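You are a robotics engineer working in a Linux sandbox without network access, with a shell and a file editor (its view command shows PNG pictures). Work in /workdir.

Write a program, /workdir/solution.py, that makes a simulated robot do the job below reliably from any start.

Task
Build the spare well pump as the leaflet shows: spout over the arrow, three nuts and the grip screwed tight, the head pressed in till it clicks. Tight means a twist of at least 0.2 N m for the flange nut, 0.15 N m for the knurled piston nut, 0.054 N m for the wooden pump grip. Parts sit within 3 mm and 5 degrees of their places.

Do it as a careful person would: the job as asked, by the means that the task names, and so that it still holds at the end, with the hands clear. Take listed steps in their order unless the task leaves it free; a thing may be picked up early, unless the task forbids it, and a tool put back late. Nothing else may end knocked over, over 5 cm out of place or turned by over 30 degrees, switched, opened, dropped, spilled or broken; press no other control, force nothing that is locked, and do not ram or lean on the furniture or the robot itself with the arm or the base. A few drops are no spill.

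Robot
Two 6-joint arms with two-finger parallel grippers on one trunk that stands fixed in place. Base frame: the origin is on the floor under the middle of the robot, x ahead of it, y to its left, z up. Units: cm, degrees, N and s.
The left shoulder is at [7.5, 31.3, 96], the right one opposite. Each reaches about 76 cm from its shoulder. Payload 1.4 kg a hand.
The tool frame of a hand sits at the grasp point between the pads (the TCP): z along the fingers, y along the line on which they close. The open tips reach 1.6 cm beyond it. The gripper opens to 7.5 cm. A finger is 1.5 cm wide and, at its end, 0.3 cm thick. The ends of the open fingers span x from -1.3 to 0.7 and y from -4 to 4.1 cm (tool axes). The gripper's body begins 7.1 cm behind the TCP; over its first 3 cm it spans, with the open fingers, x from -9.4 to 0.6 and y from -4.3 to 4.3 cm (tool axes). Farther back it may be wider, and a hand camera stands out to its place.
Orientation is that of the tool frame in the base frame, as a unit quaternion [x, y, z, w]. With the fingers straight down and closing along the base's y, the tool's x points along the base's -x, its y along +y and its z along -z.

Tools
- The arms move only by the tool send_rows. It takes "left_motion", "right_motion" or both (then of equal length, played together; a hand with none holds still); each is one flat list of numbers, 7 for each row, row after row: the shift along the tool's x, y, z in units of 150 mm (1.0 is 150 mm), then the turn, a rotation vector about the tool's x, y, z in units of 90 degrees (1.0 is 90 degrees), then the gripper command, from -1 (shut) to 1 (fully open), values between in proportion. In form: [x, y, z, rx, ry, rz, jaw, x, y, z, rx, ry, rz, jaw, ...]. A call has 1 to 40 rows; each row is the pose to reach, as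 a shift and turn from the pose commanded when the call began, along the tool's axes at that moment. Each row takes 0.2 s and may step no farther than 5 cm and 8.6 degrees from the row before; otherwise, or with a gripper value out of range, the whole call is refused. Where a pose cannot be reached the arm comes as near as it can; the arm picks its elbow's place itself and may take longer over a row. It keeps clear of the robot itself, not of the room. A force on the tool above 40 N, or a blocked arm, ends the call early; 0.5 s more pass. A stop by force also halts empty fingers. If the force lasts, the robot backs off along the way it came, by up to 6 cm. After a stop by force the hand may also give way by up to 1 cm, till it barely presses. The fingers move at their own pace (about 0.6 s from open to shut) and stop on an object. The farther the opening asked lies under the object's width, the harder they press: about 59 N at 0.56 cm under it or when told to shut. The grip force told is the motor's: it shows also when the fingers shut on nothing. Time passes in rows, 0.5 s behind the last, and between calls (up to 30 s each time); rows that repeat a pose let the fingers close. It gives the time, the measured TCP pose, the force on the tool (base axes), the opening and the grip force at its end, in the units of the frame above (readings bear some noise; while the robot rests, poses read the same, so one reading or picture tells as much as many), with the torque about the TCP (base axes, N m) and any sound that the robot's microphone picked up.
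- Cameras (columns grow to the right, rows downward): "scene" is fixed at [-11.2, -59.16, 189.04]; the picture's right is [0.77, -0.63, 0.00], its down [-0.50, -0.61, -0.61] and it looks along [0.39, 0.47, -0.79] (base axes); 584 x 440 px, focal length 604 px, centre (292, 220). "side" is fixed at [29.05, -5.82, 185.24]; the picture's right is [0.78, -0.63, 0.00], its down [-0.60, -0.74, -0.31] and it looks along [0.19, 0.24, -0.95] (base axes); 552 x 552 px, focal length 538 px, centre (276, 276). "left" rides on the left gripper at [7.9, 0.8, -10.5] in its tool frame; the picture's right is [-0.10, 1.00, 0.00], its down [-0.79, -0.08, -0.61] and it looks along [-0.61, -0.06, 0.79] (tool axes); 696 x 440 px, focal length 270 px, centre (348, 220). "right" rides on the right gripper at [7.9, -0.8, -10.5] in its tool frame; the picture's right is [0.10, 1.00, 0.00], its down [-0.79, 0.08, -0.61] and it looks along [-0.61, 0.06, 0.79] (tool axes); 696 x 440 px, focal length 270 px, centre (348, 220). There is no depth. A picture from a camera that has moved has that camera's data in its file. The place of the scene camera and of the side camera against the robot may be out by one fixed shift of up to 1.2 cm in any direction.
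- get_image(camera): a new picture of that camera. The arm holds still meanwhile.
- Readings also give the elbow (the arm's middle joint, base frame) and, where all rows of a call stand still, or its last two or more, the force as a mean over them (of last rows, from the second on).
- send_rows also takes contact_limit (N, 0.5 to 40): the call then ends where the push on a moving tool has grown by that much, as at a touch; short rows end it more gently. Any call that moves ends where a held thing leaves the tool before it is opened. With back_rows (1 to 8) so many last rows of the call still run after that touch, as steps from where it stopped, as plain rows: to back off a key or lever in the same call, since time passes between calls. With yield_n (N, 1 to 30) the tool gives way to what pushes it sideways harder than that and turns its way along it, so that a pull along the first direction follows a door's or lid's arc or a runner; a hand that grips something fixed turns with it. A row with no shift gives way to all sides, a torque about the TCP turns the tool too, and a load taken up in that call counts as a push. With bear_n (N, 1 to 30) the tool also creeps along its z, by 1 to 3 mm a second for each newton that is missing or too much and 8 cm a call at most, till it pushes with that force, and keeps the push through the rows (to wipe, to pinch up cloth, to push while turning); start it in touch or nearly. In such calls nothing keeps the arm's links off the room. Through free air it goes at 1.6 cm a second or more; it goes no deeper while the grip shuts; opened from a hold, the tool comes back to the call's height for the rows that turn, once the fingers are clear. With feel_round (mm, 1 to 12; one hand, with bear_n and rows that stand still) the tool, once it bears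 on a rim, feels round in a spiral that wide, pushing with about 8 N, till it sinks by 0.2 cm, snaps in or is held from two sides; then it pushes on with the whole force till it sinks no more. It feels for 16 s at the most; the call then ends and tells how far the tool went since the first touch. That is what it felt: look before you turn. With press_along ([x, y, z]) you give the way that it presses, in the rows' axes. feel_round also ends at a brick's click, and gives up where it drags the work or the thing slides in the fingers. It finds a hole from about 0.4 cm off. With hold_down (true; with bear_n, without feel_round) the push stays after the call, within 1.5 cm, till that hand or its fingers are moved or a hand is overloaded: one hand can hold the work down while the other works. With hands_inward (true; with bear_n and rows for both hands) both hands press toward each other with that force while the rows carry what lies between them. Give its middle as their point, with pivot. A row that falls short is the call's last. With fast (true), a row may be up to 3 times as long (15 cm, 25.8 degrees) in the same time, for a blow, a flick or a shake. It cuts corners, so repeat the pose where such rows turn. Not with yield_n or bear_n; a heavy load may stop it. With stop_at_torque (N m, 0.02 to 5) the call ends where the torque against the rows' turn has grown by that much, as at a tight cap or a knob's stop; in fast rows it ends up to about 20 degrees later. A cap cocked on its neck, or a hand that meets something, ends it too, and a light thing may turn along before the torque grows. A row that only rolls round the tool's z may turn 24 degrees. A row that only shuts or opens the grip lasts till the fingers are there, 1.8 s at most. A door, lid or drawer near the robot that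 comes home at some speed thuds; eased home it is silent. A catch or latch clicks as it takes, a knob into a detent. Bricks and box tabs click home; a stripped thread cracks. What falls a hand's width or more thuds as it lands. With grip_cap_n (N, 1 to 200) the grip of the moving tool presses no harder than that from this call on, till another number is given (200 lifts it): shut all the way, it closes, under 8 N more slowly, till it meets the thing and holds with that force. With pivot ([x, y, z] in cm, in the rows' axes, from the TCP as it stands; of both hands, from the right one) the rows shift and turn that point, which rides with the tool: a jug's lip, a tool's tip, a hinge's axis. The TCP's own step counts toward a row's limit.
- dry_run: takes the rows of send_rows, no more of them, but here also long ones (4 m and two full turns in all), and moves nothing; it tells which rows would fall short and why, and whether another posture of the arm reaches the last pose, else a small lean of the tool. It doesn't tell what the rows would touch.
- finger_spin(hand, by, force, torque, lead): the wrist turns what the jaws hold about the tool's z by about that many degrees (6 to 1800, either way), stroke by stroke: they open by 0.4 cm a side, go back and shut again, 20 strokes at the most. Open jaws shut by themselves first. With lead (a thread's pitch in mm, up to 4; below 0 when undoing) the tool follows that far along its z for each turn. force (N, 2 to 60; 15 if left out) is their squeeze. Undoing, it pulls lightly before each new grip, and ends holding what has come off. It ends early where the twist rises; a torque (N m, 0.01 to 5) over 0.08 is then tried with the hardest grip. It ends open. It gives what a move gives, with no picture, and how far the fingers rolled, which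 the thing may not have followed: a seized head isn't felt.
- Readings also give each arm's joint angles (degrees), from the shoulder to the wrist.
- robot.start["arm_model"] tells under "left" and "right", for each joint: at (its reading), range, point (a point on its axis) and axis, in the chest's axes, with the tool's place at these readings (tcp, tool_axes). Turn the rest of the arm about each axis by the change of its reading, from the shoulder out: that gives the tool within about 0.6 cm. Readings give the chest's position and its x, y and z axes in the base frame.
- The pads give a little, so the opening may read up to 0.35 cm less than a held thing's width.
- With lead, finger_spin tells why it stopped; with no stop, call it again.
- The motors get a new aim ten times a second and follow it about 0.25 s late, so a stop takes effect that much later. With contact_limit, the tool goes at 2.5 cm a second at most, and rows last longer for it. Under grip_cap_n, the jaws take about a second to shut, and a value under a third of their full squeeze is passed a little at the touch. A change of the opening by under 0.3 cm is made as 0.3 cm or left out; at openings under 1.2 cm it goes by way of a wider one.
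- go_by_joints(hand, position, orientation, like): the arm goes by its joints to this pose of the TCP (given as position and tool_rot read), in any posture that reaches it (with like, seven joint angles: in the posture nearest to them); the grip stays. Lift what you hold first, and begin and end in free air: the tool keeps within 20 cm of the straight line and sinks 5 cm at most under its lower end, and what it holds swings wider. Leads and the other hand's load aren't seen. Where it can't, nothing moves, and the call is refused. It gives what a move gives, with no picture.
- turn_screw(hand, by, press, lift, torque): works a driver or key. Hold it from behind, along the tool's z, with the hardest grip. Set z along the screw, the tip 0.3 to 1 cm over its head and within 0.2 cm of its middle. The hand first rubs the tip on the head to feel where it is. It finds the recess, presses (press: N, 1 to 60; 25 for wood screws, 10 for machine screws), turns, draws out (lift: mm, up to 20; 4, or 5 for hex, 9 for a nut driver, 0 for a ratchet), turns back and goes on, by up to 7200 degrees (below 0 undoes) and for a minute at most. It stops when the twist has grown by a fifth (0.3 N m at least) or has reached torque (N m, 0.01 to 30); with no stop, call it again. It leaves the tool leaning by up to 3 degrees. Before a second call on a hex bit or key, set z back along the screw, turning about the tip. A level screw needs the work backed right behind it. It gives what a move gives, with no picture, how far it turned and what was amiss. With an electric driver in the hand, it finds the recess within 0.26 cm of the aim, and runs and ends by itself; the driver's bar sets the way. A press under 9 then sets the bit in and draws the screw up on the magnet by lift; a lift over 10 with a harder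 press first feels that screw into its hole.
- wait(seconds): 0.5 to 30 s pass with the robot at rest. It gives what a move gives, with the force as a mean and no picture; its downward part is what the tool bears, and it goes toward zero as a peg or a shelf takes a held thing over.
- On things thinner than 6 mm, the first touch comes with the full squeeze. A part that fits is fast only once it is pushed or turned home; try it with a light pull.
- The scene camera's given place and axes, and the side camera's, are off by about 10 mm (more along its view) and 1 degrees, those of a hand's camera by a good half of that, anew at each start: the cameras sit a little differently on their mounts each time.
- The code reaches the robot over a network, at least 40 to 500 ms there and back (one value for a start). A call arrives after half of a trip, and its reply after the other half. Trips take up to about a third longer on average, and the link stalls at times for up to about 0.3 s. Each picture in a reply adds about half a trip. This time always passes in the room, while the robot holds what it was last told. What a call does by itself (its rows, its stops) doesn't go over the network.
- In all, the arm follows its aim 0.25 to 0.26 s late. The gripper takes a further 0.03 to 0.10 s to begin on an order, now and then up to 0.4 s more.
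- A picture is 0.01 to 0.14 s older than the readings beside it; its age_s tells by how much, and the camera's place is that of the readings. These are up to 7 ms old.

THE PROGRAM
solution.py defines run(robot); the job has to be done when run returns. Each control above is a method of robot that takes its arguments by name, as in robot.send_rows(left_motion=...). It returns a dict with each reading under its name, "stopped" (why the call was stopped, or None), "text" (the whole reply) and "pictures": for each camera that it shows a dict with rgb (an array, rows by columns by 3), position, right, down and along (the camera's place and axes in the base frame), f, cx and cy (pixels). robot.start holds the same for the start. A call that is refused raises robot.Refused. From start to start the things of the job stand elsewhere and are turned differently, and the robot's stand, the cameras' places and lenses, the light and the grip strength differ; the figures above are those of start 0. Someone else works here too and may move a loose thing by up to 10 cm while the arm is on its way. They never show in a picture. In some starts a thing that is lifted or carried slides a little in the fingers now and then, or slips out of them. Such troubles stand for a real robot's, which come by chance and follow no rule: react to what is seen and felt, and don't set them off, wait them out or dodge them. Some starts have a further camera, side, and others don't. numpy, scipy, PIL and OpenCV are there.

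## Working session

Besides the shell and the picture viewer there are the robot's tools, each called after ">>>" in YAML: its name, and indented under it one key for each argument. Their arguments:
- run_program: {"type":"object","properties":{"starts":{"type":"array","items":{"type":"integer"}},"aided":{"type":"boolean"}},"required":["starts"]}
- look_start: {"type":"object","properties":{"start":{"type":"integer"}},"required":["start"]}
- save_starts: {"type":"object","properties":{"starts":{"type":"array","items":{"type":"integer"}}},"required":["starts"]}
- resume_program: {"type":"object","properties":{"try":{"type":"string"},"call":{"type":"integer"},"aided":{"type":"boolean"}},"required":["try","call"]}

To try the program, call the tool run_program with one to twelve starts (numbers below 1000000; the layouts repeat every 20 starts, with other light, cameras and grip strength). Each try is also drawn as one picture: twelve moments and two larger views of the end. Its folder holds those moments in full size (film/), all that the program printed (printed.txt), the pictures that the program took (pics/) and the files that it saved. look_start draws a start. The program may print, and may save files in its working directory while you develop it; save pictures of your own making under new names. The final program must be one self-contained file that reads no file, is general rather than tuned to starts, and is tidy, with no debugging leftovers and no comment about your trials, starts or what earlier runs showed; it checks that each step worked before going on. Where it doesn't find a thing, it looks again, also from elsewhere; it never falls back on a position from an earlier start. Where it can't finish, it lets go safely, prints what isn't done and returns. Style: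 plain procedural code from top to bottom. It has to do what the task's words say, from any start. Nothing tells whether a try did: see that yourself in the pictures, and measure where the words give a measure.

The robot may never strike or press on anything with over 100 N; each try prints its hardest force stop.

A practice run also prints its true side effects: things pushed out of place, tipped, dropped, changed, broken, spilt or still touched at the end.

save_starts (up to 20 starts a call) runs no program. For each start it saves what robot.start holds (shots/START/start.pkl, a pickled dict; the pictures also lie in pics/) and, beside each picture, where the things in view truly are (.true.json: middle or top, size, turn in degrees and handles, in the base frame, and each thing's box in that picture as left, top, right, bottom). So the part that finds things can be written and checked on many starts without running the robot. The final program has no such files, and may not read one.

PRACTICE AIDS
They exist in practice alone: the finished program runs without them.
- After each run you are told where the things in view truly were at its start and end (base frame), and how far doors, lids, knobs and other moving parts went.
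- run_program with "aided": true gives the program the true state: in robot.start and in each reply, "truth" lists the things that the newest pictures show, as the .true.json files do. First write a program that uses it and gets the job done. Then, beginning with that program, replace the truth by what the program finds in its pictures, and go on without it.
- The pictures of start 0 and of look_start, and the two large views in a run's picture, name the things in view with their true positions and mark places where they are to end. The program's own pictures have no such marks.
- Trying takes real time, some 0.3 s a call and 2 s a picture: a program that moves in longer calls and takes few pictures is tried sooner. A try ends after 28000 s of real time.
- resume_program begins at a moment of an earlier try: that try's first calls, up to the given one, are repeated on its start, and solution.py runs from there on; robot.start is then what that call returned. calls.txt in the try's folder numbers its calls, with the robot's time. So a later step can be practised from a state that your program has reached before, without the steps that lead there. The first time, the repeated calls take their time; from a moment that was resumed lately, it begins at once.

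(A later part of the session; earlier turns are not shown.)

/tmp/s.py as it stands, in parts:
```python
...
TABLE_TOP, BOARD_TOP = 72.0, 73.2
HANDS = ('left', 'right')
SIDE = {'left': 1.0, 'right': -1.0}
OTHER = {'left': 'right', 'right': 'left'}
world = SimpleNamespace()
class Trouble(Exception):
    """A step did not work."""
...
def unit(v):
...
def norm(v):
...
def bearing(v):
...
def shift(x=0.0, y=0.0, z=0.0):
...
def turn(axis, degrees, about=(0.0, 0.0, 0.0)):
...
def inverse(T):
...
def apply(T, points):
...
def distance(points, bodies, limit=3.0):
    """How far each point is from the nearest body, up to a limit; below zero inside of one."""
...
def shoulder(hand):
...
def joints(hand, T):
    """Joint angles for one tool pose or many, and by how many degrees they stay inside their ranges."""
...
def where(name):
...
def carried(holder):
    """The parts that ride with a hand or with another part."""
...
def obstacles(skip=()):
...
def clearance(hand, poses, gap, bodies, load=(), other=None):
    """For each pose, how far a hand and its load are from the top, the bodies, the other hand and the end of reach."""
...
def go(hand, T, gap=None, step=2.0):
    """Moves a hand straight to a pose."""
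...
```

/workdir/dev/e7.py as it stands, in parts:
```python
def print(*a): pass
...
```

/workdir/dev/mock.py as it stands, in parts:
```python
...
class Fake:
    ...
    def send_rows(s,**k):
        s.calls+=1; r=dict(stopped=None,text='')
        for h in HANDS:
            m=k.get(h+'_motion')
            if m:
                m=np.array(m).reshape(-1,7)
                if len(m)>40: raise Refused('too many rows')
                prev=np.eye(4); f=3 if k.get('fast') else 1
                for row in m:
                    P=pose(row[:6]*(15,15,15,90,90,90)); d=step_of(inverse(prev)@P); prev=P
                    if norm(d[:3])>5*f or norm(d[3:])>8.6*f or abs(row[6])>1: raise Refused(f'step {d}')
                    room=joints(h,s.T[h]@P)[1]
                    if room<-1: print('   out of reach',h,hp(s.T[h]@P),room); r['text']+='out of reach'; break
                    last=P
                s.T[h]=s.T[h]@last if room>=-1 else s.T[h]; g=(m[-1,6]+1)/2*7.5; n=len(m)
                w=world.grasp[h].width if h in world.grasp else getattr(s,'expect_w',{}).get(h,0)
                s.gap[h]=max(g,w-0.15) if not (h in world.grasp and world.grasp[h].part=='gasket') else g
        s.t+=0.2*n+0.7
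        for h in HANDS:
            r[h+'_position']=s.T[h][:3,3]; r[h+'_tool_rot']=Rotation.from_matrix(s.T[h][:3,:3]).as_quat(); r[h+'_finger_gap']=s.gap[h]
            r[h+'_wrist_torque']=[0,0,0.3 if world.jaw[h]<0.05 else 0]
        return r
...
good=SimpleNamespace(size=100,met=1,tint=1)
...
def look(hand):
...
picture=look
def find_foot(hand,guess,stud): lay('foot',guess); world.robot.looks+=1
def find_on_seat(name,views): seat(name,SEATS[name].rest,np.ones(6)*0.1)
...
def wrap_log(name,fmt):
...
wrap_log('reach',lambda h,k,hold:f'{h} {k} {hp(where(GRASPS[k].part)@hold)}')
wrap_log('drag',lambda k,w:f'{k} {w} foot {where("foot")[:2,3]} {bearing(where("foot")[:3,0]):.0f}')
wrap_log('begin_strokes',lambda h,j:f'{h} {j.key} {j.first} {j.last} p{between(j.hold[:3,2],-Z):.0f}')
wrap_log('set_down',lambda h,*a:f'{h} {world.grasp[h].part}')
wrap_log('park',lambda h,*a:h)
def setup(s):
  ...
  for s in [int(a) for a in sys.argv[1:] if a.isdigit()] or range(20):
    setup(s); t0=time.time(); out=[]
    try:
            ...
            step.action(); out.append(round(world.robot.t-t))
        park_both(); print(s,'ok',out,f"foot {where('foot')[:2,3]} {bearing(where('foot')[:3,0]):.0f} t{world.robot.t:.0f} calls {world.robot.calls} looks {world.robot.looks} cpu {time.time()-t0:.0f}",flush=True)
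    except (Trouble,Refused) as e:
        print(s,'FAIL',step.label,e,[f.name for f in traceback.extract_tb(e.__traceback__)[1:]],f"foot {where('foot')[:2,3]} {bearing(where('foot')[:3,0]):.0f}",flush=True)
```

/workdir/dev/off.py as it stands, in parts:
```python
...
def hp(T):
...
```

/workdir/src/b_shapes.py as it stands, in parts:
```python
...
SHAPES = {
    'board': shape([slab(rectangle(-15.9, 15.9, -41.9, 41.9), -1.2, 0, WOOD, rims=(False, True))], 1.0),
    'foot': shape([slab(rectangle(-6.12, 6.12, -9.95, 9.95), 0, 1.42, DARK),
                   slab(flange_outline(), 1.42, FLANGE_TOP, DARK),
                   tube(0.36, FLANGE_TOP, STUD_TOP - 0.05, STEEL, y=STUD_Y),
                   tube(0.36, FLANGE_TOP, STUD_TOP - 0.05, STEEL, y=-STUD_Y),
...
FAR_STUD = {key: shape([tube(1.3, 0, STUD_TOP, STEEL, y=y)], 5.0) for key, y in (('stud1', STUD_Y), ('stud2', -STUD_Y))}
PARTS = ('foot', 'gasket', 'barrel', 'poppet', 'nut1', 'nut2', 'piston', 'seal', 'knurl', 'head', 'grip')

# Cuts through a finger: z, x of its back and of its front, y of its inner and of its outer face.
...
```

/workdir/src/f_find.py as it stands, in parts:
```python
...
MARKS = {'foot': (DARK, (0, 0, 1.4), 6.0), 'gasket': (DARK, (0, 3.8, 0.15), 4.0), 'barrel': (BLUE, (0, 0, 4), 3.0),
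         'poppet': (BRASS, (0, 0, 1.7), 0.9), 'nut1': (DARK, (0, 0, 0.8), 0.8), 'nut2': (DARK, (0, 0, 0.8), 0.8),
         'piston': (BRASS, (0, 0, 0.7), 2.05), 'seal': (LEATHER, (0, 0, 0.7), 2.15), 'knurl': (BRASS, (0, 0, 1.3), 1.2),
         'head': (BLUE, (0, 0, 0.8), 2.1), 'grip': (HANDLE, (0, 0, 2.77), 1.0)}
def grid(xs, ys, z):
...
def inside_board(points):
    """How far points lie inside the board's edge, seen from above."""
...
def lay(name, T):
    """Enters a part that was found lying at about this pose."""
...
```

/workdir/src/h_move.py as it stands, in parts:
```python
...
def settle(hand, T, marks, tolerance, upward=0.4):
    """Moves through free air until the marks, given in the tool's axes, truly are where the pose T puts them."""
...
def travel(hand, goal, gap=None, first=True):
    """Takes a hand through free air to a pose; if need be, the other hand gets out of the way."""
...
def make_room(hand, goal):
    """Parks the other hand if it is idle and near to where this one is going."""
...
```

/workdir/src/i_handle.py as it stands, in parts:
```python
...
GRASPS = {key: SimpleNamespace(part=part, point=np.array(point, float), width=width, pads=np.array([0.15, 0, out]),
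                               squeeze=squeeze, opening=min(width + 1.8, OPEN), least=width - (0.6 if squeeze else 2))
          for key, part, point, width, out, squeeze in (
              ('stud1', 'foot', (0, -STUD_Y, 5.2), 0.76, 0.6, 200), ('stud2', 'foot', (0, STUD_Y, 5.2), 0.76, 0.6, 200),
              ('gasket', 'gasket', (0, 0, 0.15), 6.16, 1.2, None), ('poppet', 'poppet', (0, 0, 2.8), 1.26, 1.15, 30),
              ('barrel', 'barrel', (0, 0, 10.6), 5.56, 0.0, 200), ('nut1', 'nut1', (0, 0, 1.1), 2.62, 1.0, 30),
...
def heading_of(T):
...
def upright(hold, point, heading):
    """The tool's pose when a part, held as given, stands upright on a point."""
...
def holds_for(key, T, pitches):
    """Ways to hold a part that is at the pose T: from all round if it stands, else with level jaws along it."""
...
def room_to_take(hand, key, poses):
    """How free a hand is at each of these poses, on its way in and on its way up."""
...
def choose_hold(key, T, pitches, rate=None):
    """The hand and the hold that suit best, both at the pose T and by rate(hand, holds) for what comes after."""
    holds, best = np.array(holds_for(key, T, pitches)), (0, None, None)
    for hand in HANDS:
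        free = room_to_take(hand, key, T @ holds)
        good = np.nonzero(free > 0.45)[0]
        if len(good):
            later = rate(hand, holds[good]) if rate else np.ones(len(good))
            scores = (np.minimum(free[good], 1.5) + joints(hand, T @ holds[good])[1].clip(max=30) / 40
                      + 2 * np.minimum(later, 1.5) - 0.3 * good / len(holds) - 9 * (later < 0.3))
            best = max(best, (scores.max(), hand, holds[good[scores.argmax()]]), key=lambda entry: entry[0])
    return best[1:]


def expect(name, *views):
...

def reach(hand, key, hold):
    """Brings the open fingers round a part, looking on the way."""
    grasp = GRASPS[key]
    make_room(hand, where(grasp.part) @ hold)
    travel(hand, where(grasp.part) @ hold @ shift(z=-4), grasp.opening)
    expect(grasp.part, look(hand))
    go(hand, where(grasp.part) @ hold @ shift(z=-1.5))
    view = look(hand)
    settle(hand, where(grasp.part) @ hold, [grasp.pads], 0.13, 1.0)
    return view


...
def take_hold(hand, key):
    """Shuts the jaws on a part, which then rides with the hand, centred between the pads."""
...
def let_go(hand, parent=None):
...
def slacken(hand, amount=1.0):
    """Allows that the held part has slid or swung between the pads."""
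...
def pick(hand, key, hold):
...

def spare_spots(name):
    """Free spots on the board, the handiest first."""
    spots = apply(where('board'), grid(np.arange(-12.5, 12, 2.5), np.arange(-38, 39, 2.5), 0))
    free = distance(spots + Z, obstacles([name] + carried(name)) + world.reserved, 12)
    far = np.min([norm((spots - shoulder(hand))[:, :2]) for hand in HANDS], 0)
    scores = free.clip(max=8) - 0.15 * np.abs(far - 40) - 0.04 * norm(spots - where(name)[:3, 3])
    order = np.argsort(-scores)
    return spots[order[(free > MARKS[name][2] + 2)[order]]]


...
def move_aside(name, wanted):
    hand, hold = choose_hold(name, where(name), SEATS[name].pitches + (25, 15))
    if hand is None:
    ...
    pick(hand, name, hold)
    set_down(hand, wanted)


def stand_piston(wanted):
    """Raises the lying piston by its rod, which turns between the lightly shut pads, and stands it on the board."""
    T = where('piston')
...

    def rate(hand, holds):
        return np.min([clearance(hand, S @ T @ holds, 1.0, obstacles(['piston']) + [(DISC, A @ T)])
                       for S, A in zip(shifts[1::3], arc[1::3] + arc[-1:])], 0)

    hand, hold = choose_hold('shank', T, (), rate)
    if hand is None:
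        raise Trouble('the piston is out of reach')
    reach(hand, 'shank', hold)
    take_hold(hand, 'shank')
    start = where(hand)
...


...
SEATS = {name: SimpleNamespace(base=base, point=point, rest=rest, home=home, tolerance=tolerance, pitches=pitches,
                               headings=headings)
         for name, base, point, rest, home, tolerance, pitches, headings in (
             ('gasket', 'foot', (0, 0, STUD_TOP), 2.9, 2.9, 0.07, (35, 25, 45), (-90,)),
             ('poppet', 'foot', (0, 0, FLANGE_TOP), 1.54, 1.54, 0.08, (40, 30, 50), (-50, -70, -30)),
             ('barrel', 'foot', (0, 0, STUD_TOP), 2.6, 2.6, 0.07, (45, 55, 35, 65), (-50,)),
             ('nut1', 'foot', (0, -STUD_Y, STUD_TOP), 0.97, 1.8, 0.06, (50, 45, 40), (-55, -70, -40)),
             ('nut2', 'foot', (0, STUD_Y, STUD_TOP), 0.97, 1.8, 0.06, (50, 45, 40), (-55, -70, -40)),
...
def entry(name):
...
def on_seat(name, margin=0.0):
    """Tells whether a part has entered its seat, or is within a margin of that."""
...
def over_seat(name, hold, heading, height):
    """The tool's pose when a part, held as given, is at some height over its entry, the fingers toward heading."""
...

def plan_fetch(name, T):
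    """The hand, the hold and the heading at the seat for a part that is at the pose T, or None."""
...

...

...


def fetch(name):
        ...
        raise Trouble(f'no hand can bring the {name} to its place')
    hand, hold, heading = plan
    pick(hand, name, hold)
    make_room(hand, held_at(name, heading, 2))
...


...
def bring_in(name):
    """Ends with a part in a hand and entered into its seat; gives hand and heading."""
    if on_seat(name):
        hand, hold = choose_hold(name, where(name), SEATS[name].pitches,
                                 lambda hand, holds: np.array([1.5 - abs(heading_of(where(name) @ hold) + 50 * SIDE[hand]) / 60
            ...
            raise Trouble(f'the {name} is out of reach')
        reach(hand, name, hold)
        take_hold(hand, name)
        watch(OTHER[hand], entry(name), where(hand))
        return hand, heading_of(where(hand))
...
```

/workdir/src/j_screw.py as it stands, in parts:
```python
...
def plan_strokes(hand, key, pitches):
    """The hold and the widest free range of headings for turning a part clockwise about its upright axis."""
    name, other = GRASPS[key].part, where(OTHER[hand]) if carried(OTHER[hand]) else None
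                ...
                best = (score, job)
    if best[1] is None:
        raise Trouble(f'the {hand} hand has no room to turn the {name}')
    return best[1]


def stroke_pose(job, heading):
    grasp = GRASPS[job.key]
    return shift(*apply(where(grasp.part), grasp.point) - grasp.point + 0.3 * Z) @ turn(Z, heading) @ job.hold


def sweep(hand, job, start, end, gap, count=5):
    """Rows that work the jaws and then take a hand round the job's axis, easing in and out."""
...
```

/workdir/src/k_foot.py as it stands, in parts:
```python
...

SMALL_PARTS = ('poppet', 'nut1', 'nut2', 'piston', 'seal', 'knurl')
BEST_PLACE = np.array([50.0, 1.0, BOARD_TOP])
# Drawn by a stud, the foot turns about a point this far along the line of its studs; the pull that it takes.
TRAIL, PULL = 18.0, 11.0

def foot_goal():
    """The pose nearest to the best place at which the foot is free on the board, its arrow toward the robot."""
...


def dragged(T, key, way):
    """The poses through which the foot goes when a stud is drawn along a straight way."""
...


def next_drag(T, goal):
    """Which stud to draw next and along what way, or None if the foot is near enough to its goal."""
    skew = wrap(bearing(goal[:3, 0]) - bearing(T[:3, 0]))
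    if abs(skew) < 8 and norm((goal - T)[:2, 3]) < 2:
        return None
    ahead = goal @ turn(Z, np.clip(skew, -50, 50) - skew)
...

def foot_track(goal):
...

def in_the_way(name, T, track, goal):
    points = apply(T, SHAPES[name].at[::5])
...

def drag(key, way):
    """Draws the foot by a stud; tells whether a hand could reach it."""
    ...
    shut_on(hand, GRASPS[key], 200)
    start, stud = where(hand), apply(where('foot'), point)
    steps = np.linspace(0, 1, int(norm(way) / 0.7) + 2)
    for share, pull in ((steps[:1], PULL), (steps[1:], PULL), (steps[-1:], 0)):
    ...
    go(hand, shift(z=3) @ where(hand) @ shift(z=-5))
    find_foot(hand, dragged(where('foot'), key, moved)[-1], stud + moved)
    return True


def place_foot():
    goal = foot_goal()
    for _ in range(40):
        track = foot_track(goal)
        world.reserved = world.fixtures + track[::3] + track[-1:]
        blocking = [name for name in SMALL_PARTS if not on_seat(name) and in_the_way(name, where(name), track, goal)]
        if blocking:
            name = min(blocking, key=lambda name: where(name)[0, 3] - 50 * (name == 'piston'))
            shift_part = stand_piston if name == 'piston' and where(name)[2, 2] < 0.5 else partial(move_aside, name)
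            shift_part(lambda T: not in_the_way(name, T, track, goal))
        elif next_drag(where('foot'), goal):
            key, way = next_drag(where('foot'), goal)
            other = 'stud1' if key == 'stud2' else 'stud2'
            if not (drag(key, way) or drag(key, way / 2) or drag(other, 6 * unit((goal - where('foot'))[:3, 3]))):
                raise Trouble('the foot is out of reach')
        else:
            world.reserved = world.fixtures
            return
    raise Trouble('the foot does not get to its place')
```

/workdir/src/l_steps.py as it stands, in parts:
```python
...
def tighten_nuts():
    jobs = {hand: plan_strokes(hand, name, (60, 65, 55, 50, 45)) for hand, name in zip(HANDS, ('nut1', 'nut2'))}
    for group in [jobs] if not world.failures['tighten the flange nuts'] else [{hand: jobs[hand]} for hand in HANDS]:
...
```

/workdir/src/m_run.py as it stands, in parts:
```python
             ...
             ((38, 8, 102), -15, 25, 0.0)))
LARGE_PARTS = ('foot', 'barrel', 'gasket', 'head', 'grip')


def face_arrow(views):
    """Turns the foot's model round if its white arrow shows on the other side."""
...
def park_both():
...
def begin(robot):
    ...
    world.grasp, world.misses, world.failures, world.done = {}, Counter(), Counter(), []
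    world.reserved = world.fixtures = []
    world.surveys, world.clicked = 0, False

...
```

```bash
cd /workdir; python - <<'E'
s=open('src/k_foot.py').read()
s=s.replace('''BEST_PLACE = np.array([50.0, 1.0, BOARD_TOP])
''','')
a=s.index("def foot_goal"); b=s.index("def dragged")
s=s[:a]+'''def strain(points):
    """How far a place for the foot is outside of where both hands work at ease."""
    far = np.max([norm((points - shoulder(hand))[..., :2]) for hand in HANDS], 0)
    return np.max([far - 56, points[..., 0] - 52, 48 - points[..., 0], 0 * far], 0)


def foot_goal():
    """The nearest handy pose at which the foot is free on the board, its arrow toward the robot."""
    outline = SHAPES['foot'].at[::10] * (-1, -1, 0)
    bodies = obstacles(['foot', *SMALL_PARTS, *carried('foot')]) + world.fixtures
    spots = grid(np.arange(46, 70), np.arange(-12, 25), BOARD_TOP)
    for spot in spots[np.argsort(4 * strain(spots) + norm(spots - where('foot')[:3, 3]))]:
        if inside_board(outline + spot).min() > 0 and distance(outline + spot + 2 * Z, bodies, 6).min() > 4.5:
            return shift(*spot) @ turn(Z, 180)
    raise Trouble('there is no room for the foot')


'''+s[b:]
s=s.replace('''    if abs(skew) < 8 and norm((goal - T)[:2, 3]) < 2:
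''','''    near = norm((goal - T)[:2, 3])
    if abs(skew) < 10 and (near < 1.5 or near < 4 and strain(T[:3, 3]) < 2.5):
''')
s=s.replace('''    goal = foot_goal()
    for _ in range(40):''','''    goal = foot_goal()
    for _ in range(30):''')
open('src/k_foot.py','w').write(s)
E
cd dev; export OMP_NUM_THREADS=1; (timeout 550 python mock.py 0 1 2 3 4 5 6 7 8 9 > /tmp/m0.txt 2>&1 & timeout 550 python mock.py 10 11 12 13 14 15 16 17 18 19 > /tmp/m1.txt 2>&1; wait); cat /tmp/m0.txt /tmp/m1.txt
```

```text
0 FAIL put the second flange nut on no hand can bring the nut2 to its place ['put_on_nut', 'bring_in', 'fetch'] foot [52.82  2.05] -173
1 FAIL tighten the flange nuts the nut1 does not get tight ['tighten_nuts', 'tighten'] foot [52.9  2. ] -180
2 FAIL tighten the flange nuts the nut1 does not get tight ['tighten_nuts', 'tighten'] foot [50.57  7.87] 173
3 FAIL tighten the flange nuts the nut1 does not get tight ['tighten_nuts', 'tighten'] foot [49.8  -0.26] -177
4 FAIL tighten the flange nuts the nut1 does not get tight ['tighten_nuts', 'tighten'] foot [51.45 -0.98] 175
5 FAIL tighten the flange nuts the nut1 does not get tight ['tighten_nuts', 'tighten'] foot [51.34  1.97] -174
6 FAIL tighten the flange nuts the nut1 does not get tight ['tighten_nuts', 'tighten'] foot [50.2   8.17] -177
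7 FAIL lay the gasket on there is no place to set the gasket down ['lay_in', 'bring_in', 'fetch', 'move_aside', 'g', 'set_down'] foot [46.51  5.85] 177
8 FAIL tighten the flange nuts the nut1 does not get tight ['tighten_nuts', 'tighten'] foot [49.08  7.12] 177
9 FAIL tighten the flange nuts the nut1 does not get tight ['tighten_nuts', 'tighten'] foot [51.5   2.31] 179
10 FAIL lay the gasket on the gasket is out of reach ['lay_in', 'bring_in', 'fetch', 'move_aside'] foot [47.64  6.99] -177
11 FAIL tighten the flange nuts the nut1 does not get tight ['tighten_nuts', 'tighten'] foot [45.99  5.99] -178
12 FAIL tighten the flange nuts the nut1 does not get tight ['tighten_nuts', 'tighten'] foot [50.69 -3.01] -177
13 FAIL tighten the flange nuts the nut1 does not get tight ['tighten_nuts', 'tighten'] foot [47.55  7.02] 176
14 FAIL tighten the flange nuts the nut1 does not get tight ['tighten_nuts', 'tighten'] foot [48.28  6.99] 178
15 FAIL lay the gasket on there is no place to set the gasket down ['lay_in', 'bring_in', 'fetch', 'move_aside', 'g', 'set_down'] foot [53.84  5.05] -173
16 FAIL tighten the flange nuts the nut1 does not get tight ['tighten_nuts', 'tighten'] foot [47.5   6.98] -176
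17 FAIL tighten the flange nuts the nut1 does not get tight ['tighten_nuts', 'tighten'] foot [48.33  6.99] 177
18 FAIL tighten the flange nuts the nut1 does not get tight ['tighten_nuts', 'tighten'] foot [51.43 -2.02] -175
19 FAIL tighten the flange nuts the nut1 does not get tight ['tighten_nuts', 'tighten'] foot [45.95  5.93] -178
```

```bash
cd /workdir/dev; sed -i "s/0.3 if world.jaw\[h\]<0.05 else 0/0.3 if s.gap[h]<0.05 else 0/" mock.py; cat > t_m1.py <<'E'
__name__='x'; exec(open('/workdir/dev/mock.py').read())
for s in (1,7,10,15):
    setup(s); park_both()
    key='gasket'; T=where(key); ps=(0,15,25,35,45,55); holds=np.array(holds_for(key,T,ps)); print(s,T[:3,3],bearing(T[:3,0]),where('barrel')[:3,3],bearing(where('barrel')[:3,0]))
    for hand in HANDS[:1]:
        f=room_to_take(hand,key,T@holds); q,r=joints(hand,T@holds)
        for i in range(len(f)): print('  ',hp(T@holds[i]),round(f[i],2),round(r[i]),q[i].round())
E
python t_m1.py
```

```text
1 [37.   31.   73.95] -180.0 [53.05 31.   73.18] -180.0
   (37.00 30.85 75.30 h-90.0 p0.0 r0.0) 1.1 35 [ -7.  30. 124.  26.  -0. -83.]
   (37.00 31.15 75.30 h90.0 p0.0 r0.0) 1.1 36 [ 10.  30. 124.  26.   0.  80.]
   (37.00 31.17 75.30 h-90.0 p15.0 r0.0) 1.0 26 [  2.  29. 124.  27. -15. -92.]
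   (37.00 30.83 75.30 h90.0 p15.0 r0.0) 1.0 29 [  1.  29. 125.  26.  15.  89.]
   (37.00 31.37 75.25 h-90.0 p25.0 r0.0) 0.96 19 [  8.  31. 123.  31. -25. -99.]
   (37.00 30.63 75.25 h90.0 p25.0 r0.0) 0.96 23 [ -4.  30. 124.  28.  25.  95.]
   (37.00 31.57 75.17 h-90.0 p35.0 r0.0) 0.93 12 [  14.   34.  119.   36.  -34. -106.]
   (37.00 30.43 75.17 h90.0 p35.0 r0.0) 0.93 16 [-10.  33. 121.  33.  34. 102.]
   (37.00 31.74 75.05 h-90.0 p45.0 r0.0) -2.85 3 [  19.   40.  114.   44.  -42. -115.]
   (37.00 30.26 75.05 h90.0 p45.0 r0.0) -0.85 7 [-15.  38. 117.  39.  43. 111.]
   (37.00 31.90 74.91 h-90.0 p55.0 r0.0) -8.53 -8 [  23.   47.  108.   54.  -49. -126.]
   (37.00 30.10 74.91 h90.0 p55.0 r0.0) -6.68 -4 [-20.  45. 111.  49.  51. 122.]
7 [42.   46.   73.95] -180.0 [58.05 46.   73.18] -180.0
   (42.00 45.85 75.30 h-90.0 p0.0 r0.0) 1.1 10 [  18.   40.  106.   34.   -0. -108.]
   (42.00 46.15 75.30 h90.0 p0.0 r0.0) 1.1 42 [30. 46. 94. 40.  0. 60.]
   (42.00 46.17 75.30 h-90.0 p15.0 r0.0) -0.5 3 [  24.   44.   97.   45.  -14. -115.]
   (42.00 45.83 75.30 h90.0 p15.0 r0.0) 1.0 47 [ 24.  41. 103.  30.  14.  66.]
   (42.00 46.37 75.25 h-90.0 p25.0 r0.0) -3.75 -3 [  28.   48.   90.   54.  -22. -121.]
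   (42.00 45.63 75.25 h90.0 p25.0 r0.0) 0.96 49 [ 19.  39. 108.  25.  24.  69.]
   (42.00 46.57 75.17 h-90.0 p35.0 r0.0) -7.33 -9 [  32.   54.   81.   65.  -29. -127.]
   (42.00 45.43 75.17 h90.0 p35.0 r0.0) 0.93 46 [ 15.  38. 111.  20.  34.  72.]
   (42.00 46.74 75.05 h-90.0 p45.0 r0.0) -11.27 -17 [  35.   63.   69.   78.  -35. -135.]
   (42.00 45.26 75.05 h90.0 p45.0 r0.0) 0.92 43 [ 10.  40. 113.  17.  44.  75.]
   (42.00 46.90 74.91 h-90.0 p55.0 r0.0) -15.58 -26 [  38.   73.   54.   94.  -40. -144.]
   (42.00 45.10 74.91 h90.0 p55.0 r0.0) 0.17 33 [  6.  42. 114.  14.  55.  79.]
10 [40.6  47.   73.95] -180.0 [56.65 47.   73.18] -180.0
   (40.60 46.85 75.30 h-90.0 p0.0 r0.0) 1.1 8 [  20.   39.  109.   33.   -0. -110.]
   (40.60 47.15 75.30 h90.0 p0.0 r0.0) 1.1 43 [32. 45. 96. 39.  0. 58.]
   (40.60 47.17 75.30 h-90.0 p15.0 r0.0) -1.62 1 [  26.   42.  100.   45.  -13. -117.]
   (40.60 46.83 75.30 h90.0 p15.0 r0.0) 1.0 49 [ 26.  39. 106.  28.  13.  63.]
   (40.60 47.37 75.25 h-90.0 p25.0 r0.0) -4.89 -5 [  31.   47.   92.   54.  -21. -123.]
   (40.60 46.63 75.25 h90.0 p25.0 r0.0) 0.96 49 [ 21.  37. 111.  22.  23.  67.]
   (40.60 47.57 75.17 h-90.0 p35.0 r0.0) -8.45 -12 [  34.   54.   83.   65.  -28. -130.]
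   (40.60 46.43 75.17 h90.0 p35.0 r0.0) 0.93 45 [ 17.  37. 115.  17.  33.  70.]
   (40.60 47.74 75.05 h-90.0 p45.0 r0.0) -12.33 -19 [  37.   62.   71.   79.  -34. -137.]
   (40.60 46.26 75.05 h90.0 p45.0 r0.0) 0.92 43 [ 12.  38. 117.  13.  44.  73.]
   (40.60 47.90 74.91 h-90.0 p55.0 r0.0) -16.51 -28 [  40.   73.   56.   94.  -39. -146.]
   (40.60 46.10 74.91 h90.0 p55.0 r0.0) 0.17 34 [  8.  41. 119.   9.  54.  76.]
15 [52.   46.   73.95] -180.0 [68.05 46.   73.18] -180.0
   (52.00 45.85 75.30 h-90.0 p0.0 r0.0) 1.1 14 [  14.   58.   70.   52.   -0. -104.]
   (52.00 46.15 75.30 h90.0 p0.0 r0.0) 1.1 14 [24. 66. 54. 60.  0. 66.]
   (52.00 46.17 75.30 h-90.0 p15.0 r0.0) 1.0 8 [  19.   63.   59.   63.  -14. -110.]
   (52.00 45.83 75.30 h90.0 p15.0 r0.0) 1.0 26 [19. 59. 67. 49. 14. 70.]
   (52.00 46.37 75.25 h-90.0 p25.0 r0.0) -0.72 3 [  23.   69.   48.   73.  -23. -115.]
   (52.00 45.63 75.25 h90.0 p25.0 r0.0) 0.96 31 [15. 57. 73. 43. 24. 73.]
   (52.00 46.57 75.17 h-90.0 p35.0 r0.0) -7.66 -3 [  26.   83.   23.   91.  -31. -121.]
   (52.00 45.43 75.17 h90.0 p35.0 r0.0) 0.93 32 [12. 56. 77. 39. 34. 76.]
   (52.00 46.74 75.05 h-90.0 p45.0 r0.0) -11.78 -15 [  29.   89.   14.  103.  -38. -128.]
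   (52.00 45.26 75.05 h90.0 p45.0 r0.0) 0.92 32 [ 8. 56. 79. 36. 44. 79.]
   (52.00 46.90 74.91 h-90.0 p55.0 r0.0) -18.69 -25 [  31.   92.   14.  111.  -44. -137.]
   (52.00 45.10 74.91 h90.0 p55.0 r0.0) -0.01 29 [ 5. 59. 80. 34. 55. 81.]
```

```bash
cd /workdir; python - <<'E'
s=open('src/i_handle.py').read()
a=s.index("def spare_spots"); b=s.index("def stand_piston")
s=s[:a]+'''def supposing(poses, test):
    """The outcome of a test if some parts were at other poses."""
    frames = world.frames
    world.frames = {**frames, **{name: SimpleNamespace(parent=None, T=T) for name, T in poses.items()}}
    outcome = test()
    world.frames = frames
    return outcome


def lanes():
    """Points along which the hands have to pass before the piston goes in."""
    ends = [(shoulder(hand), world.site) for hand in HANDS]
    for name in ('gasket', 'barrel'):
        if not on_seat(name):
            ends += [(shoulder('left'), where(name)[:3, 3]), (world.site, where(name)[:3, 3])]
    return np.vstack([np.linspace(a, b, 30) for a, b in ends])


def spare_spots(name):
    """Free spots on the board, the handiest first."""
    spots = apply(where('board'), grid(np.arange(-12.5, 13, 2.5), np.arange(-38, 39, 2.5), 0))
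    free = distance(spots + Z, obstacles([name] + carried(name)) + world.reserved, 12)
    far = np.min([norm((spots - shoulder(hand))[:, :2]) for hand in HANDS], 0)
    scores = free.clip(max=8) - 0.15 * np.abs(far - 42) - 0.08 * norm(spots - where(name)[:3, 3])
    if name == 'piston':
        scores += 0.7 * norm((spots[:, None] - lanes())[..., :2]).min(1).clip(max=17)
    order = np.argsort(-scores)
    return spots[order[(free > MARKS[name][2] + 2)[order]]]


def set_down(hand, test=lambda: True):
    """Sets the held part down on a free spot, if possible so that a test passes with it there."""
    name = world.grasp[hand].part
    ways = [np.eye(4)] + [shift(z=1.2) @ turn(Y, angle) for angle in (90, -90) if name == 'knurl']
    hold = upright(inverse(world.frames[name].T), (0, 0, 0), 0)
    choices = []
    for spot in spare_spots(name):
        for way in ways:
            poses = np.array([shift(*spot) @ turn(Z, angle) @ way for angle in range(0, 360, 15)])
            free = room_to_take(hand, name, poses @ hold)
            if free.max() > 0.4:
                choices.append(poses[(np.minimum(free, 0.8) + joints(hand, poses @ hold)[1] / 100).argmax()])
                break
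        if len(choices) == 60:
            break
    if not choices:
        raise Trouble(f'there is no place to set the {name} down')
    T = next((T for T in choices if supposing({name: T}, test)), choices[0])
    make_room(hand, T @ hold)
    travel(hand, shift(z=2) @ T @ hold)
    slacken(hand)
    expect(name, look(hand))
    hold = upright(inverse(world.frames[name].T), (0, 0, 0), 0)
    settle(hand, shift(z=0.5) @ T @ hold, [world.grasp[hand].pads], 0.2, 1.0)
    go(hand, shift(z=-0.15) @ T @ hold, step=0.3)
    yaw = bearing((inverse(T) @ where(name))[:3, 0])
    let_go(hand)
    lay(name, T @ turn(Z, yaw))
    expect(name, look(hand))


def make_way(plan, keep=()):
    """Moves aside the loose parts that are in the way of a plan, and gives that plan, or None."""
    if plan():
        return plan()
    away = {name: shift(z=-99) for name in SMALL_PARTS if world.frames[name].parent is None and name not in keep}
    if supposing(away, plan):
        for name in sorted(away, key=lambda name: name == 'piston'):
            others = {other: away[other] for other in away if other != name}
            if supposing(others, plan):
                away = others
        for name in list(away):
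            del away[name]
            move_aside(name, partial(supposing, away, plan), keep)
    return plan()


def move_aside(name, test, keep=()):
    if name == 'piston' and where(name)[2, 2] < 0.5:
        return stand_piston(test, keep)
    taker = make_way(lambda: choose_hold(name, where(name), SEATS[name].pitches + (25, 15)), (name, *keep))
    if not taker:
        raise Trouble(f'the {name} is out of reach')
    pick(taker[0], name, taker[1])
    set_down(taker[0], test)


'''+s[b:]
s=s.replace('''def stand_piston(wanted):''','''def stand_piston(test, keep):''')
s=s.replace('''    hand, hold = choose_hold('shank', T, (), rate)
    if hand is None:
        raise Trouble('the piston is out of reach')
''','''    taker = make_way(lambda: choose_hold('shank', T, (), rate), ('piston', *keep))
    if not taker:
        raise Trouble('the piston is out of reach')
    hand, hold = taker
''').replace("    set_down(hand, wanted)\n","    set_down(hand, test)\n")
s=s.replace('''    """The hand and the hold that suit best, both at the pose T and by rate(hand, holds) for what comes after."""
    holds, best = np.array(holds_for(key, T, pitches)), (0, None, None)''','''    """The hand and the hold that suit best at the pose T, and by rate(hand, holds) for what comes after, or None."""
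    holds, best = np.array(holds_for(key, T, pitches)), (0, None)''')
s=s.replace('''            best = max(best, (scores.max(), hand, holds[good[scores.argmax()]]), key=lambda entry: entry[0])
    return best[1:]''','''            best = max(best, (scores.max(), (hand, holds[good[scores.argmax()]])), key=lambda entry: entry[0])
    return best[1]''')
a=s.index("def plan_fetch"); b=s.index("    hand, hold, heading = plan\n")
s=s[:a]+'''def plan_fetch(name):
    """The hand, the hold and the heading at the seat for a part, or None."""
    bodies = obstacles([name] + carried(name) + ['piston'] * (SEATS[name].base == 'piston'))
    lowest = {'seal': 6.5, 'knurl': 6.0}.get(name, SEATS[name].rest)

    def rates(hand, holds):
        return np.array([np.min([clearance(hand, [over_seat(name, hold, heading * SIDE[hand], height) for hold in holds],
                                           GRASPS[name].opening, bodies) + extra
                                 for height, extra in ((2, 0), (-lowest, 0.8))], 0).clip(max=1.5) - 0.05 * i
                         for i, heading in enumerate(SEATS[name].headings)])

    taker = choose_hold(name, where(name), SEATS[name].pitches, lambda hand, holds: rates(hand, holds).max(0))
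    return taker and (*taker, SEATS[name].headings[rates(taker[0], taker[1:]).argmax()] * SIDE[taker[0]])


def fetch(name):
    """Takes a part and brings it over its seat, with the other hand's camera on it; gives hand and heading."""
    for _ in range(3):
        plan = not (name == 'piston' and where(name)[2, 2] < 0.5) and make_way(partial(plan_fetch, name), (name,))
        if plan:
            break
        move_aside(name, partial(plan_fetch, name))
    else:
        raise Trouble(f'no hand can bring the {name} to its place')
'''+s[b:]
a=s.index("    if on_seat(name):\n        hand, hold = choose_hold"); b=s.index("        reach(hand, name, hold)\n        take_hold(hand, name)\n        watch")
s=s[:a]+'''    def rate(hand, holds):
        return np.array([1.5 - abs(heading_of(where(name) @ hold) + 50 * SIDE[hand]) / 60 for hold in holds])

    if on_seat(name):
        taker = choose_hold(name, where(name), SEATS[name].pitches, rate)
        if not taker:
            raise Trouble(f'the {name} is out of reach')
        hand, hold = taker
'''+s[b:]
s=s.replace("(50, 45, 40), (-55, -70, -40)),","(50, 45, 40), (-55, -35, -15, 5)),")
open('src/i_handle.py','w').write(s)

s=open('src/b_shapes.py').read()
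s=s.replace("""PARTS = ('foot', 'gasket', 'barrel', 'poppet', 'nut1', 'nut2', 'piston', 'seal', 'knurl', 'head', 'grip')
""","""LARGE_PARTS = ('foot', 'barrel', 'gasket', 'head', 'grip')
SMALL_PARTS = ('piston', 'poppet', 'knurl', 'seal', 'nut1', 'nut2')
PARTS = ('foot', 'gasket', 'barrel', 'poppet', 'nut1', 'nut2', 'piston', 'seal', 'knurl', 'head', 'grip')
""")
open('src/b_shapes.py','w').write(s)
s=open('src/m_run.py').read()
s=s.replace("LARGE_PARTS = ('foot', 'barrel', 'gasket', 'head', 'grip')\n","")
s=s.replace("    world.reserved = world.fixtures = []\n","    world.reserved = world.fixtures = []\n")
open('src/m_run.py','w').write(s)

s=open('src/k_foot.py').read()
s=s.replace("SMALL_PARTS = ('poppet', 'nut1', 'nut2', 'piston', 'seal', 'knurl')\n","")
a=s.index("def in_the_way"); b=s.index("def find_foot")
s=s[:a]+'''def off_track(name, track):
    """Tells whether a part is out of the way of the foot, and, if it is the standing piston, of the hands."""
    points = apply(where(name), SHAPES[name].at[::5])
    points[:, 2] = BOARD_TOP + 0.7
    if name == 'piston' and where(name)[2, 2] > 0.5:
        return distance(points, track, 9).min() > 5 and norm((lanes() - points[0])[:, :2]).min() > 8
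    return distance(points, track, 9).min() > 2


'''+s[b:]
a=s.index("def drag(key"); b=s.index("    reach(hand, key, hold)")
s=s[:a]+'''def plan_drag(goal):
    """The stud, the way, the hand and the hold for the next drag, or None."""
    key, way = next_drag(where('foot'), goal)
    other = 'stud1' if key == 'stud2' else 'stud2'
    for key, way in ((key, way), (key, way / 2), (other, 6 * unit((goal - where('foot'))[:3, 3]))):
        poses, point = dragged(where('foot'), key, way), GRASPS[key].point

        def rate(hand, holds):
            return np.min([clearance(hand, shift(*apply(T, point) - apply(poses[0], point)) @ poses[0] @ holds,
                                     GRASPS[key].opening, obstacles(['foot']) + [(FAR_STUD[key], T)]) - 0.5
                           for T in (poses[0], poses[len(poses) // 2], poses[-1])], 0)

        taker = choose_hold(key, poses[0], (40, 30, 50, 60), rate)
        if taker:
            return key, way, *taker
    return None


def drag(key, way, hand, hold):
'''+s[b:]
s=s.replace("apply(where('foot'), point)\n    steps","apply(where('foot'), GRASPS[key].point)\n    steps").replace("stud + moved)\n    return True\n","stud + moved)\n")
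a=s.index("def place_foot")
s=s[:a]+'''def place_foot():
    goal = foot_goal()
    world.site = goal[:3, 3]
    for _ in range(30):
        if not next_drag(where('foot'), goal):
            world.site, world.reserved = where('foot')[:3, 3], world.fixtures
            return
        track = foot_track(goal)
        world.reserved = world.fixtures + track[::3] + track[-1:]
        blocking = [name for name in SMALL_PARTS if not on_seat(name) and not off_track(name, track)]
        if blocking:
            name = min(blocking, key=lambda name: where(name)[0, 3] - 50 * (name == 'piston'))
            move_aside(name, partial(off_track, name, track))
        else:
            plan = make_way(partial(plan_drag, goal))
            if not plan:
                raise Trouble('the foot is out of reach')
            drag(*plan)
    raise Trouble('the foot does not get to its place')
'''
open('src/k_foot.py','w').write(s)

s=open('src/j_screw.py').read()
s=s.replace('''clockwise about its upright axis."""''','''clockwise about its axis, or None."""''')
s=s.replace('''    if best[1] is None:
        raise Trouble(f'the {hand} hand has no room to turn the {name}')
    return best[1]
''','''    return best[1]


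def find_strokes(hand, key, pitches):
    job = make_way(partial(plan_strokes, hand, key, pitches))
    if not job:
        raise Trouble(f'the {hand} hand has no room to turn the {GRASPS[key].part}')
    return job
''')
open('src/j_screw.py','w').write(s)
s=open('src/l_steps.py').read()
s=s.replace("plan_strokes(","find_strokes(")
open('src/l_steps.py','w').write(s)
s=open('dev/mock.py').read()
s=s.replace("wrap_log('drag',lambda k,w:f'{k} {w} foot","wrap_log('drag',lambda k,w,h,hold:f'{k} {w} {h} foot").replace("""wrap_log('set_down',lambda h,*a:f'{h} {world.grasp[h].part}')""","""_sd=set_down
def set_down(h,*a):
    n=world.grasp[h].part; _sd(h,*a); MOVED.append(n[:4]+'(%.0f,%.0f)'%tuple(where(n)[:2,3]))
    if V: print('      set_down',MOVED[-1])
_dr=drag
def drag(*a): _dr(*a); MOVED.append('D'+a[2][0])
MOVED=[]""").replace("setup(s); t0","MOVED.clear(); setup(s); t0").replace("print(s,'ok',out,","print(s,'ok',*MOVED,").replace("print(s,'FAIL',","print(s,'FAIL',*MOVED,")
open('dev/mock.py','w').write(s)
E
cat > dev/mall.sh <<'E'
#!/bin/bash
cd /workdir/dev; export OMP_NUM_THREADS=1
(timeout 570 python mock.py 0 1 2 3 4 5 6 7 8 9 $@ > /tmp/m0.txt 2>&1 & timeout 570 python mock.py 10 11 12 13 14 15 16 17 18 19 $@ > /tmp/m1.txt 2>&1; wait); cat /tmp/m0.txt /tmp/m1.txt
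E
chmod +x dev/mall.sh; dev/mall.sh
```

```text
0 ok pist(58,51) pist(58,51) knur(58,31) nut2(48,19) nut1(48,29) Dl Dl Dl foot [52.82  2.05] -173 t1000 calls 406 looks 229 cpu 32
1 ok foot [52.9  2. ] -180 t782 calls 308 looks 191 cpu 24
2 FAIL pist(57,-11) popp(44,26) seal(47,-8) nut2(54,36) nut1(64,-6) Dl bring the foot within reach the right hand finds no free way ['place_foot', 'drag', 'g', 'drag', 'g', 'reach', 'make_room', 'g', 'park', 'travel'] foot [57.2 12.6] -151
3 ok popp(52,19) nut1(44,16) nut2(54,-18) Dl Dr foot [49.8  -0.26] -177 t879 calls 359 looks 211 cpu 30
4 ok pist(57,-21) seal(47,-18) nut1(52,16) nut2(44,16) Dr pist(64,-21) Dl foot [51.45 -0.98] 175 t912 calls 385 looks 221 cpu 31
5 ok pist(52,-18) nut1(40,-4) nut2(40,4) popp(44,19) knur(40,-11) Dl Dr foot [51.34  1.97] -174 t960 calls 388 looks 226 cpu 37
6 ok pist(53,-15) nut1(46,-13) nut2(48,-20) Dl nut1(46,-15) Dl Dl Dl Dl foot [50.2   8.17] -177 t982 calls 413 looks 224 cpu 35
   out of reach left (42.22 8.22 92.83 h-28.9 p92.0 r-0.0) -2.2135666654217374
7 ok pist(64,-14) popp(40,29) nut2(47,34) nut1(50,42) Dl Dl nut2(47,24) foot [46.51  5.85] 177 t941 calls 387 looks 222 cpu 33
8 ok pist(65,-10) seal(53,-10) popp(43,23) nut2(48,30) nut1(53,43) Dl Dl nut2(45,26) foot [49.08  7.12] 177 t965 calls 403 looks 227 cpu 38
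9 ok pist(48,-21) foot [51.5   2.31] 179 t814 calls 323 looks 195 cpu 31
   out of reach left (43.24 9.14 92.83 h-26.0 p92.0 r-0.0) -1.617579854180974
10 ok pist(63,-12) nut2(41,30) nut1(48,-10) knur(61,-5) Dl Dl foot [47.64  6.99] -177 t907 calls 373 looks 217 cpu 30
   out of reach left (41.60 8.16 92.83 h-26.3 p92.0 r-0.0) -2.7920390945730844
11 ok nut1(38,24) nut2(48,32) popp(48,49) Dl knur(48,-13) Dl foot [45.99  5.99] -178 t924 calls 386 looks 216 cpu 36
12 ok nut1(34,2) nut2(44,16) Dl Dr foot [50.69 -3.01] -177 t856 calls 348 looks 206 cpu 30
   out of reach left (43.09 9.04 92.83 h-24.5 p92.0 r0.0) -1.66705993831755
13 ok popp(44,-14) nut1(54,-15) nut2(51,-22) Dl Dl Dl foot [47.55  7.02] 176 t906 calls 375 looks 214 cpu 31
14 ok pist(57,-14) nut1(44,29) popp(34,-8) nut2(34,24) Dl Dl Dl foot [48.28  6.99] 178 t939 calls 384 looks 219 cpu 33
15 ok nut1(50,22) nut2(60,34) Dl Dl Dl foot [53.84  5.05] -173 t940 calls 372 looks 215 cpu 32
   out of reach left (43.07 9.08 92.83 h-25.3 p92.0 r0.0) -1.7472735818451923
16 ok seal(40,-8) nut2(40,26) nut1(47,29) Dl Dl Dl Dl Dl seal(44,-8) Dl foot [47.5   6.98] -176 t987 calls 414 looks 229 cpu 33
17 ok nut1(44,-16) nut2(52,-11) Dl Dl Dl foot [48.34  6.99] 177 t875 calls 360 looks 209 cpu 30
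18 ok nut2(40,2) nut1(40,-6) Dl Dr foot [51.43 -2.02] -175 t862 calls 349 looks 207 cpu 29
   out of reach left (41.55 8.10 92.83 h-26.3 p92.0 r-0.0) -2.797995795705063
19 ok nut2(41,25) nut1(48,30) Dl Dl pist(63,-25) foot [45.95  5.93] -178 t900 calls 367 looks 211 cpu 32
```

```bash
cd /workdir; python - <<'E'
s=open('src/k_foot.py').read()
s=s.replace("np.max([far - 56, points[..., 0] - 52, 48 - points[..., 0], 0 * far], 0)","np.max([far - 56.5, points[..., 0] - 52.5, 50.5 - points[..., 0], 0 * far], 0)").replace("strain(T[:3, 3]) < 2.5","strain(T[:3, 3]) < 2")
open('src/k_foot.py','w').write(s)
E
cd dev; cat > t_m1.py <<'E'
__name__='x'; sys_argv=1; exec(open('/workdir/dev/mock.py').read()); V=True
setup(2); park_both()
try: place_foot()
except Trouble as e:
    print(e,[hp(where(h)) for h in HANDS]); 
    for h in HANDS:
        print(clearance(h,[where(h)],world.gap[h],obstacles(),(),where(OTHER[h])),clearance(h,[where(h)],world.gap[h],obstacles()),clearance(h,[where(h)],world.gap[h],[]),joints(h,where(h)))
E
python t_m1.py
```

```text
      park left
      park right
      reach right piston (65.87 -3.49 88.39 h-3.0 p70.0 r0.0)
      set_down pist(54,-16)
      reach left poppet (43.58 11.06 76.96 h-48.0 p40.0 r0.0)
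      set_down popp(47,26)
      reach left seal (46.01 2.50 75.37 h-99.0 p45.0 r0.0)
      set_down seal(54,36)
      reach left nut2 (51.32 21.37 75.06 h-44.0 p50.0 r0.0)
      set_down nut2(44,22)
      reach right nut1 (52.44 3.23 75.06 h34.0 p50.0 r0.0)
      park left
      set_down nut1(64,-8)
      drag stud1 [-7.56 -9.32  0.  ] left foot [62.9  19.25] 176
      reach left stud1 (63.14 25.98 78.96 h-34.0 p40.0 r0.0)
      drag stud2 [-9.85 -6.86  0.  ] left foot [58.43 10.46] -156
      reach left stud2 (60.78 4.63 78.90 h-36.5 p50.0 r0.0)
      park right
```

```bash
cd /workdir/dev; cat > t_m1.py <<'E'
__name__='x'; sys_argv=1; exec(open('/workdir/dev/mock.py').read()); V=True
def strain(points):
    far = np.max([norm((points - shoulder(hand))[..., :2]) for hand in HANDS], 0)
    return np.max([far - 56, points[..., 0] - 52, 48 - points[..., 0], 0 * far], 0)
setup(2); park_both()
try: place_foot()
except Trouble as e:
    print(e,[hp(where(h)) for h in HANDS]); 
    for h in HANDS:
        print(clearance(h,[where(h)],world.gap[h],obstacles(),(),where(OTHER[h])),clearance(h,[where(h)],world.gap[h],obstacles()),clearance(h,[where(h)],world.gap[h],[]),joints(h,where(h)))
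    for n in PARTS: print(n,where(n)[:2,3],clearance('right',[where('right')],world.gap['right'],[(SHAPES[n],where(n))]))
E
python t_m1.py | tail -22
```

```text
      reach right nut1 (52.44 3.23 75.06 h34.0 p50.0 r0.0)
      set_down nut1(64,-6)
      drag stud1 [-9.39 -7.48  0.  ] left foot [62.9  19.25] 176
      reach left stud1 (63.14 25.98 78.96 h-34.0 p40.0 r0.0)
      drag stud2 [-10.65  -5.52   0.  ] left foot [57.2 12.6] -151
      reach left stud2 (60.19 6.98 78.96 h-30.7 p40.0 r0.0)
      park right
      park left
the right hand finds no free way ['(27.00 38.00 101.00 h-10.0 p20.0 r0.0)', '(60.89 -5.03 77.48 h-15.0 p50.0 r-0.0)']
[4.] [4.] [4.] (array([ 23.01, -17.43, 112.01,  68.44, -10.74, -31.41]), np.float64(19.5580758412804))
[1.2] [1.2] [3.09] (array([ 31.28,  62.94,  66.08,  11.51, -33.62, -33.91]), np.float64(24.802877214839434))
foot [57.2 12.6] [3.09]
gasket [47. 41.] [3.09]
barrel [63.05 41.  ] [3.09]
poppet [44.5 26.5] [3.09]
nut1 [64.5 -6. ] [1.97]
nut2 [54.5 36.5] [3.09]
piston [ 57. -11.] [1.2]
seal [47.  -8.5] [2.62]
knurl [ 38.06 -13.01] [3.09]
head [ 61. -22.] [3.09]
grip [ 48. -20.] [3.09]
```

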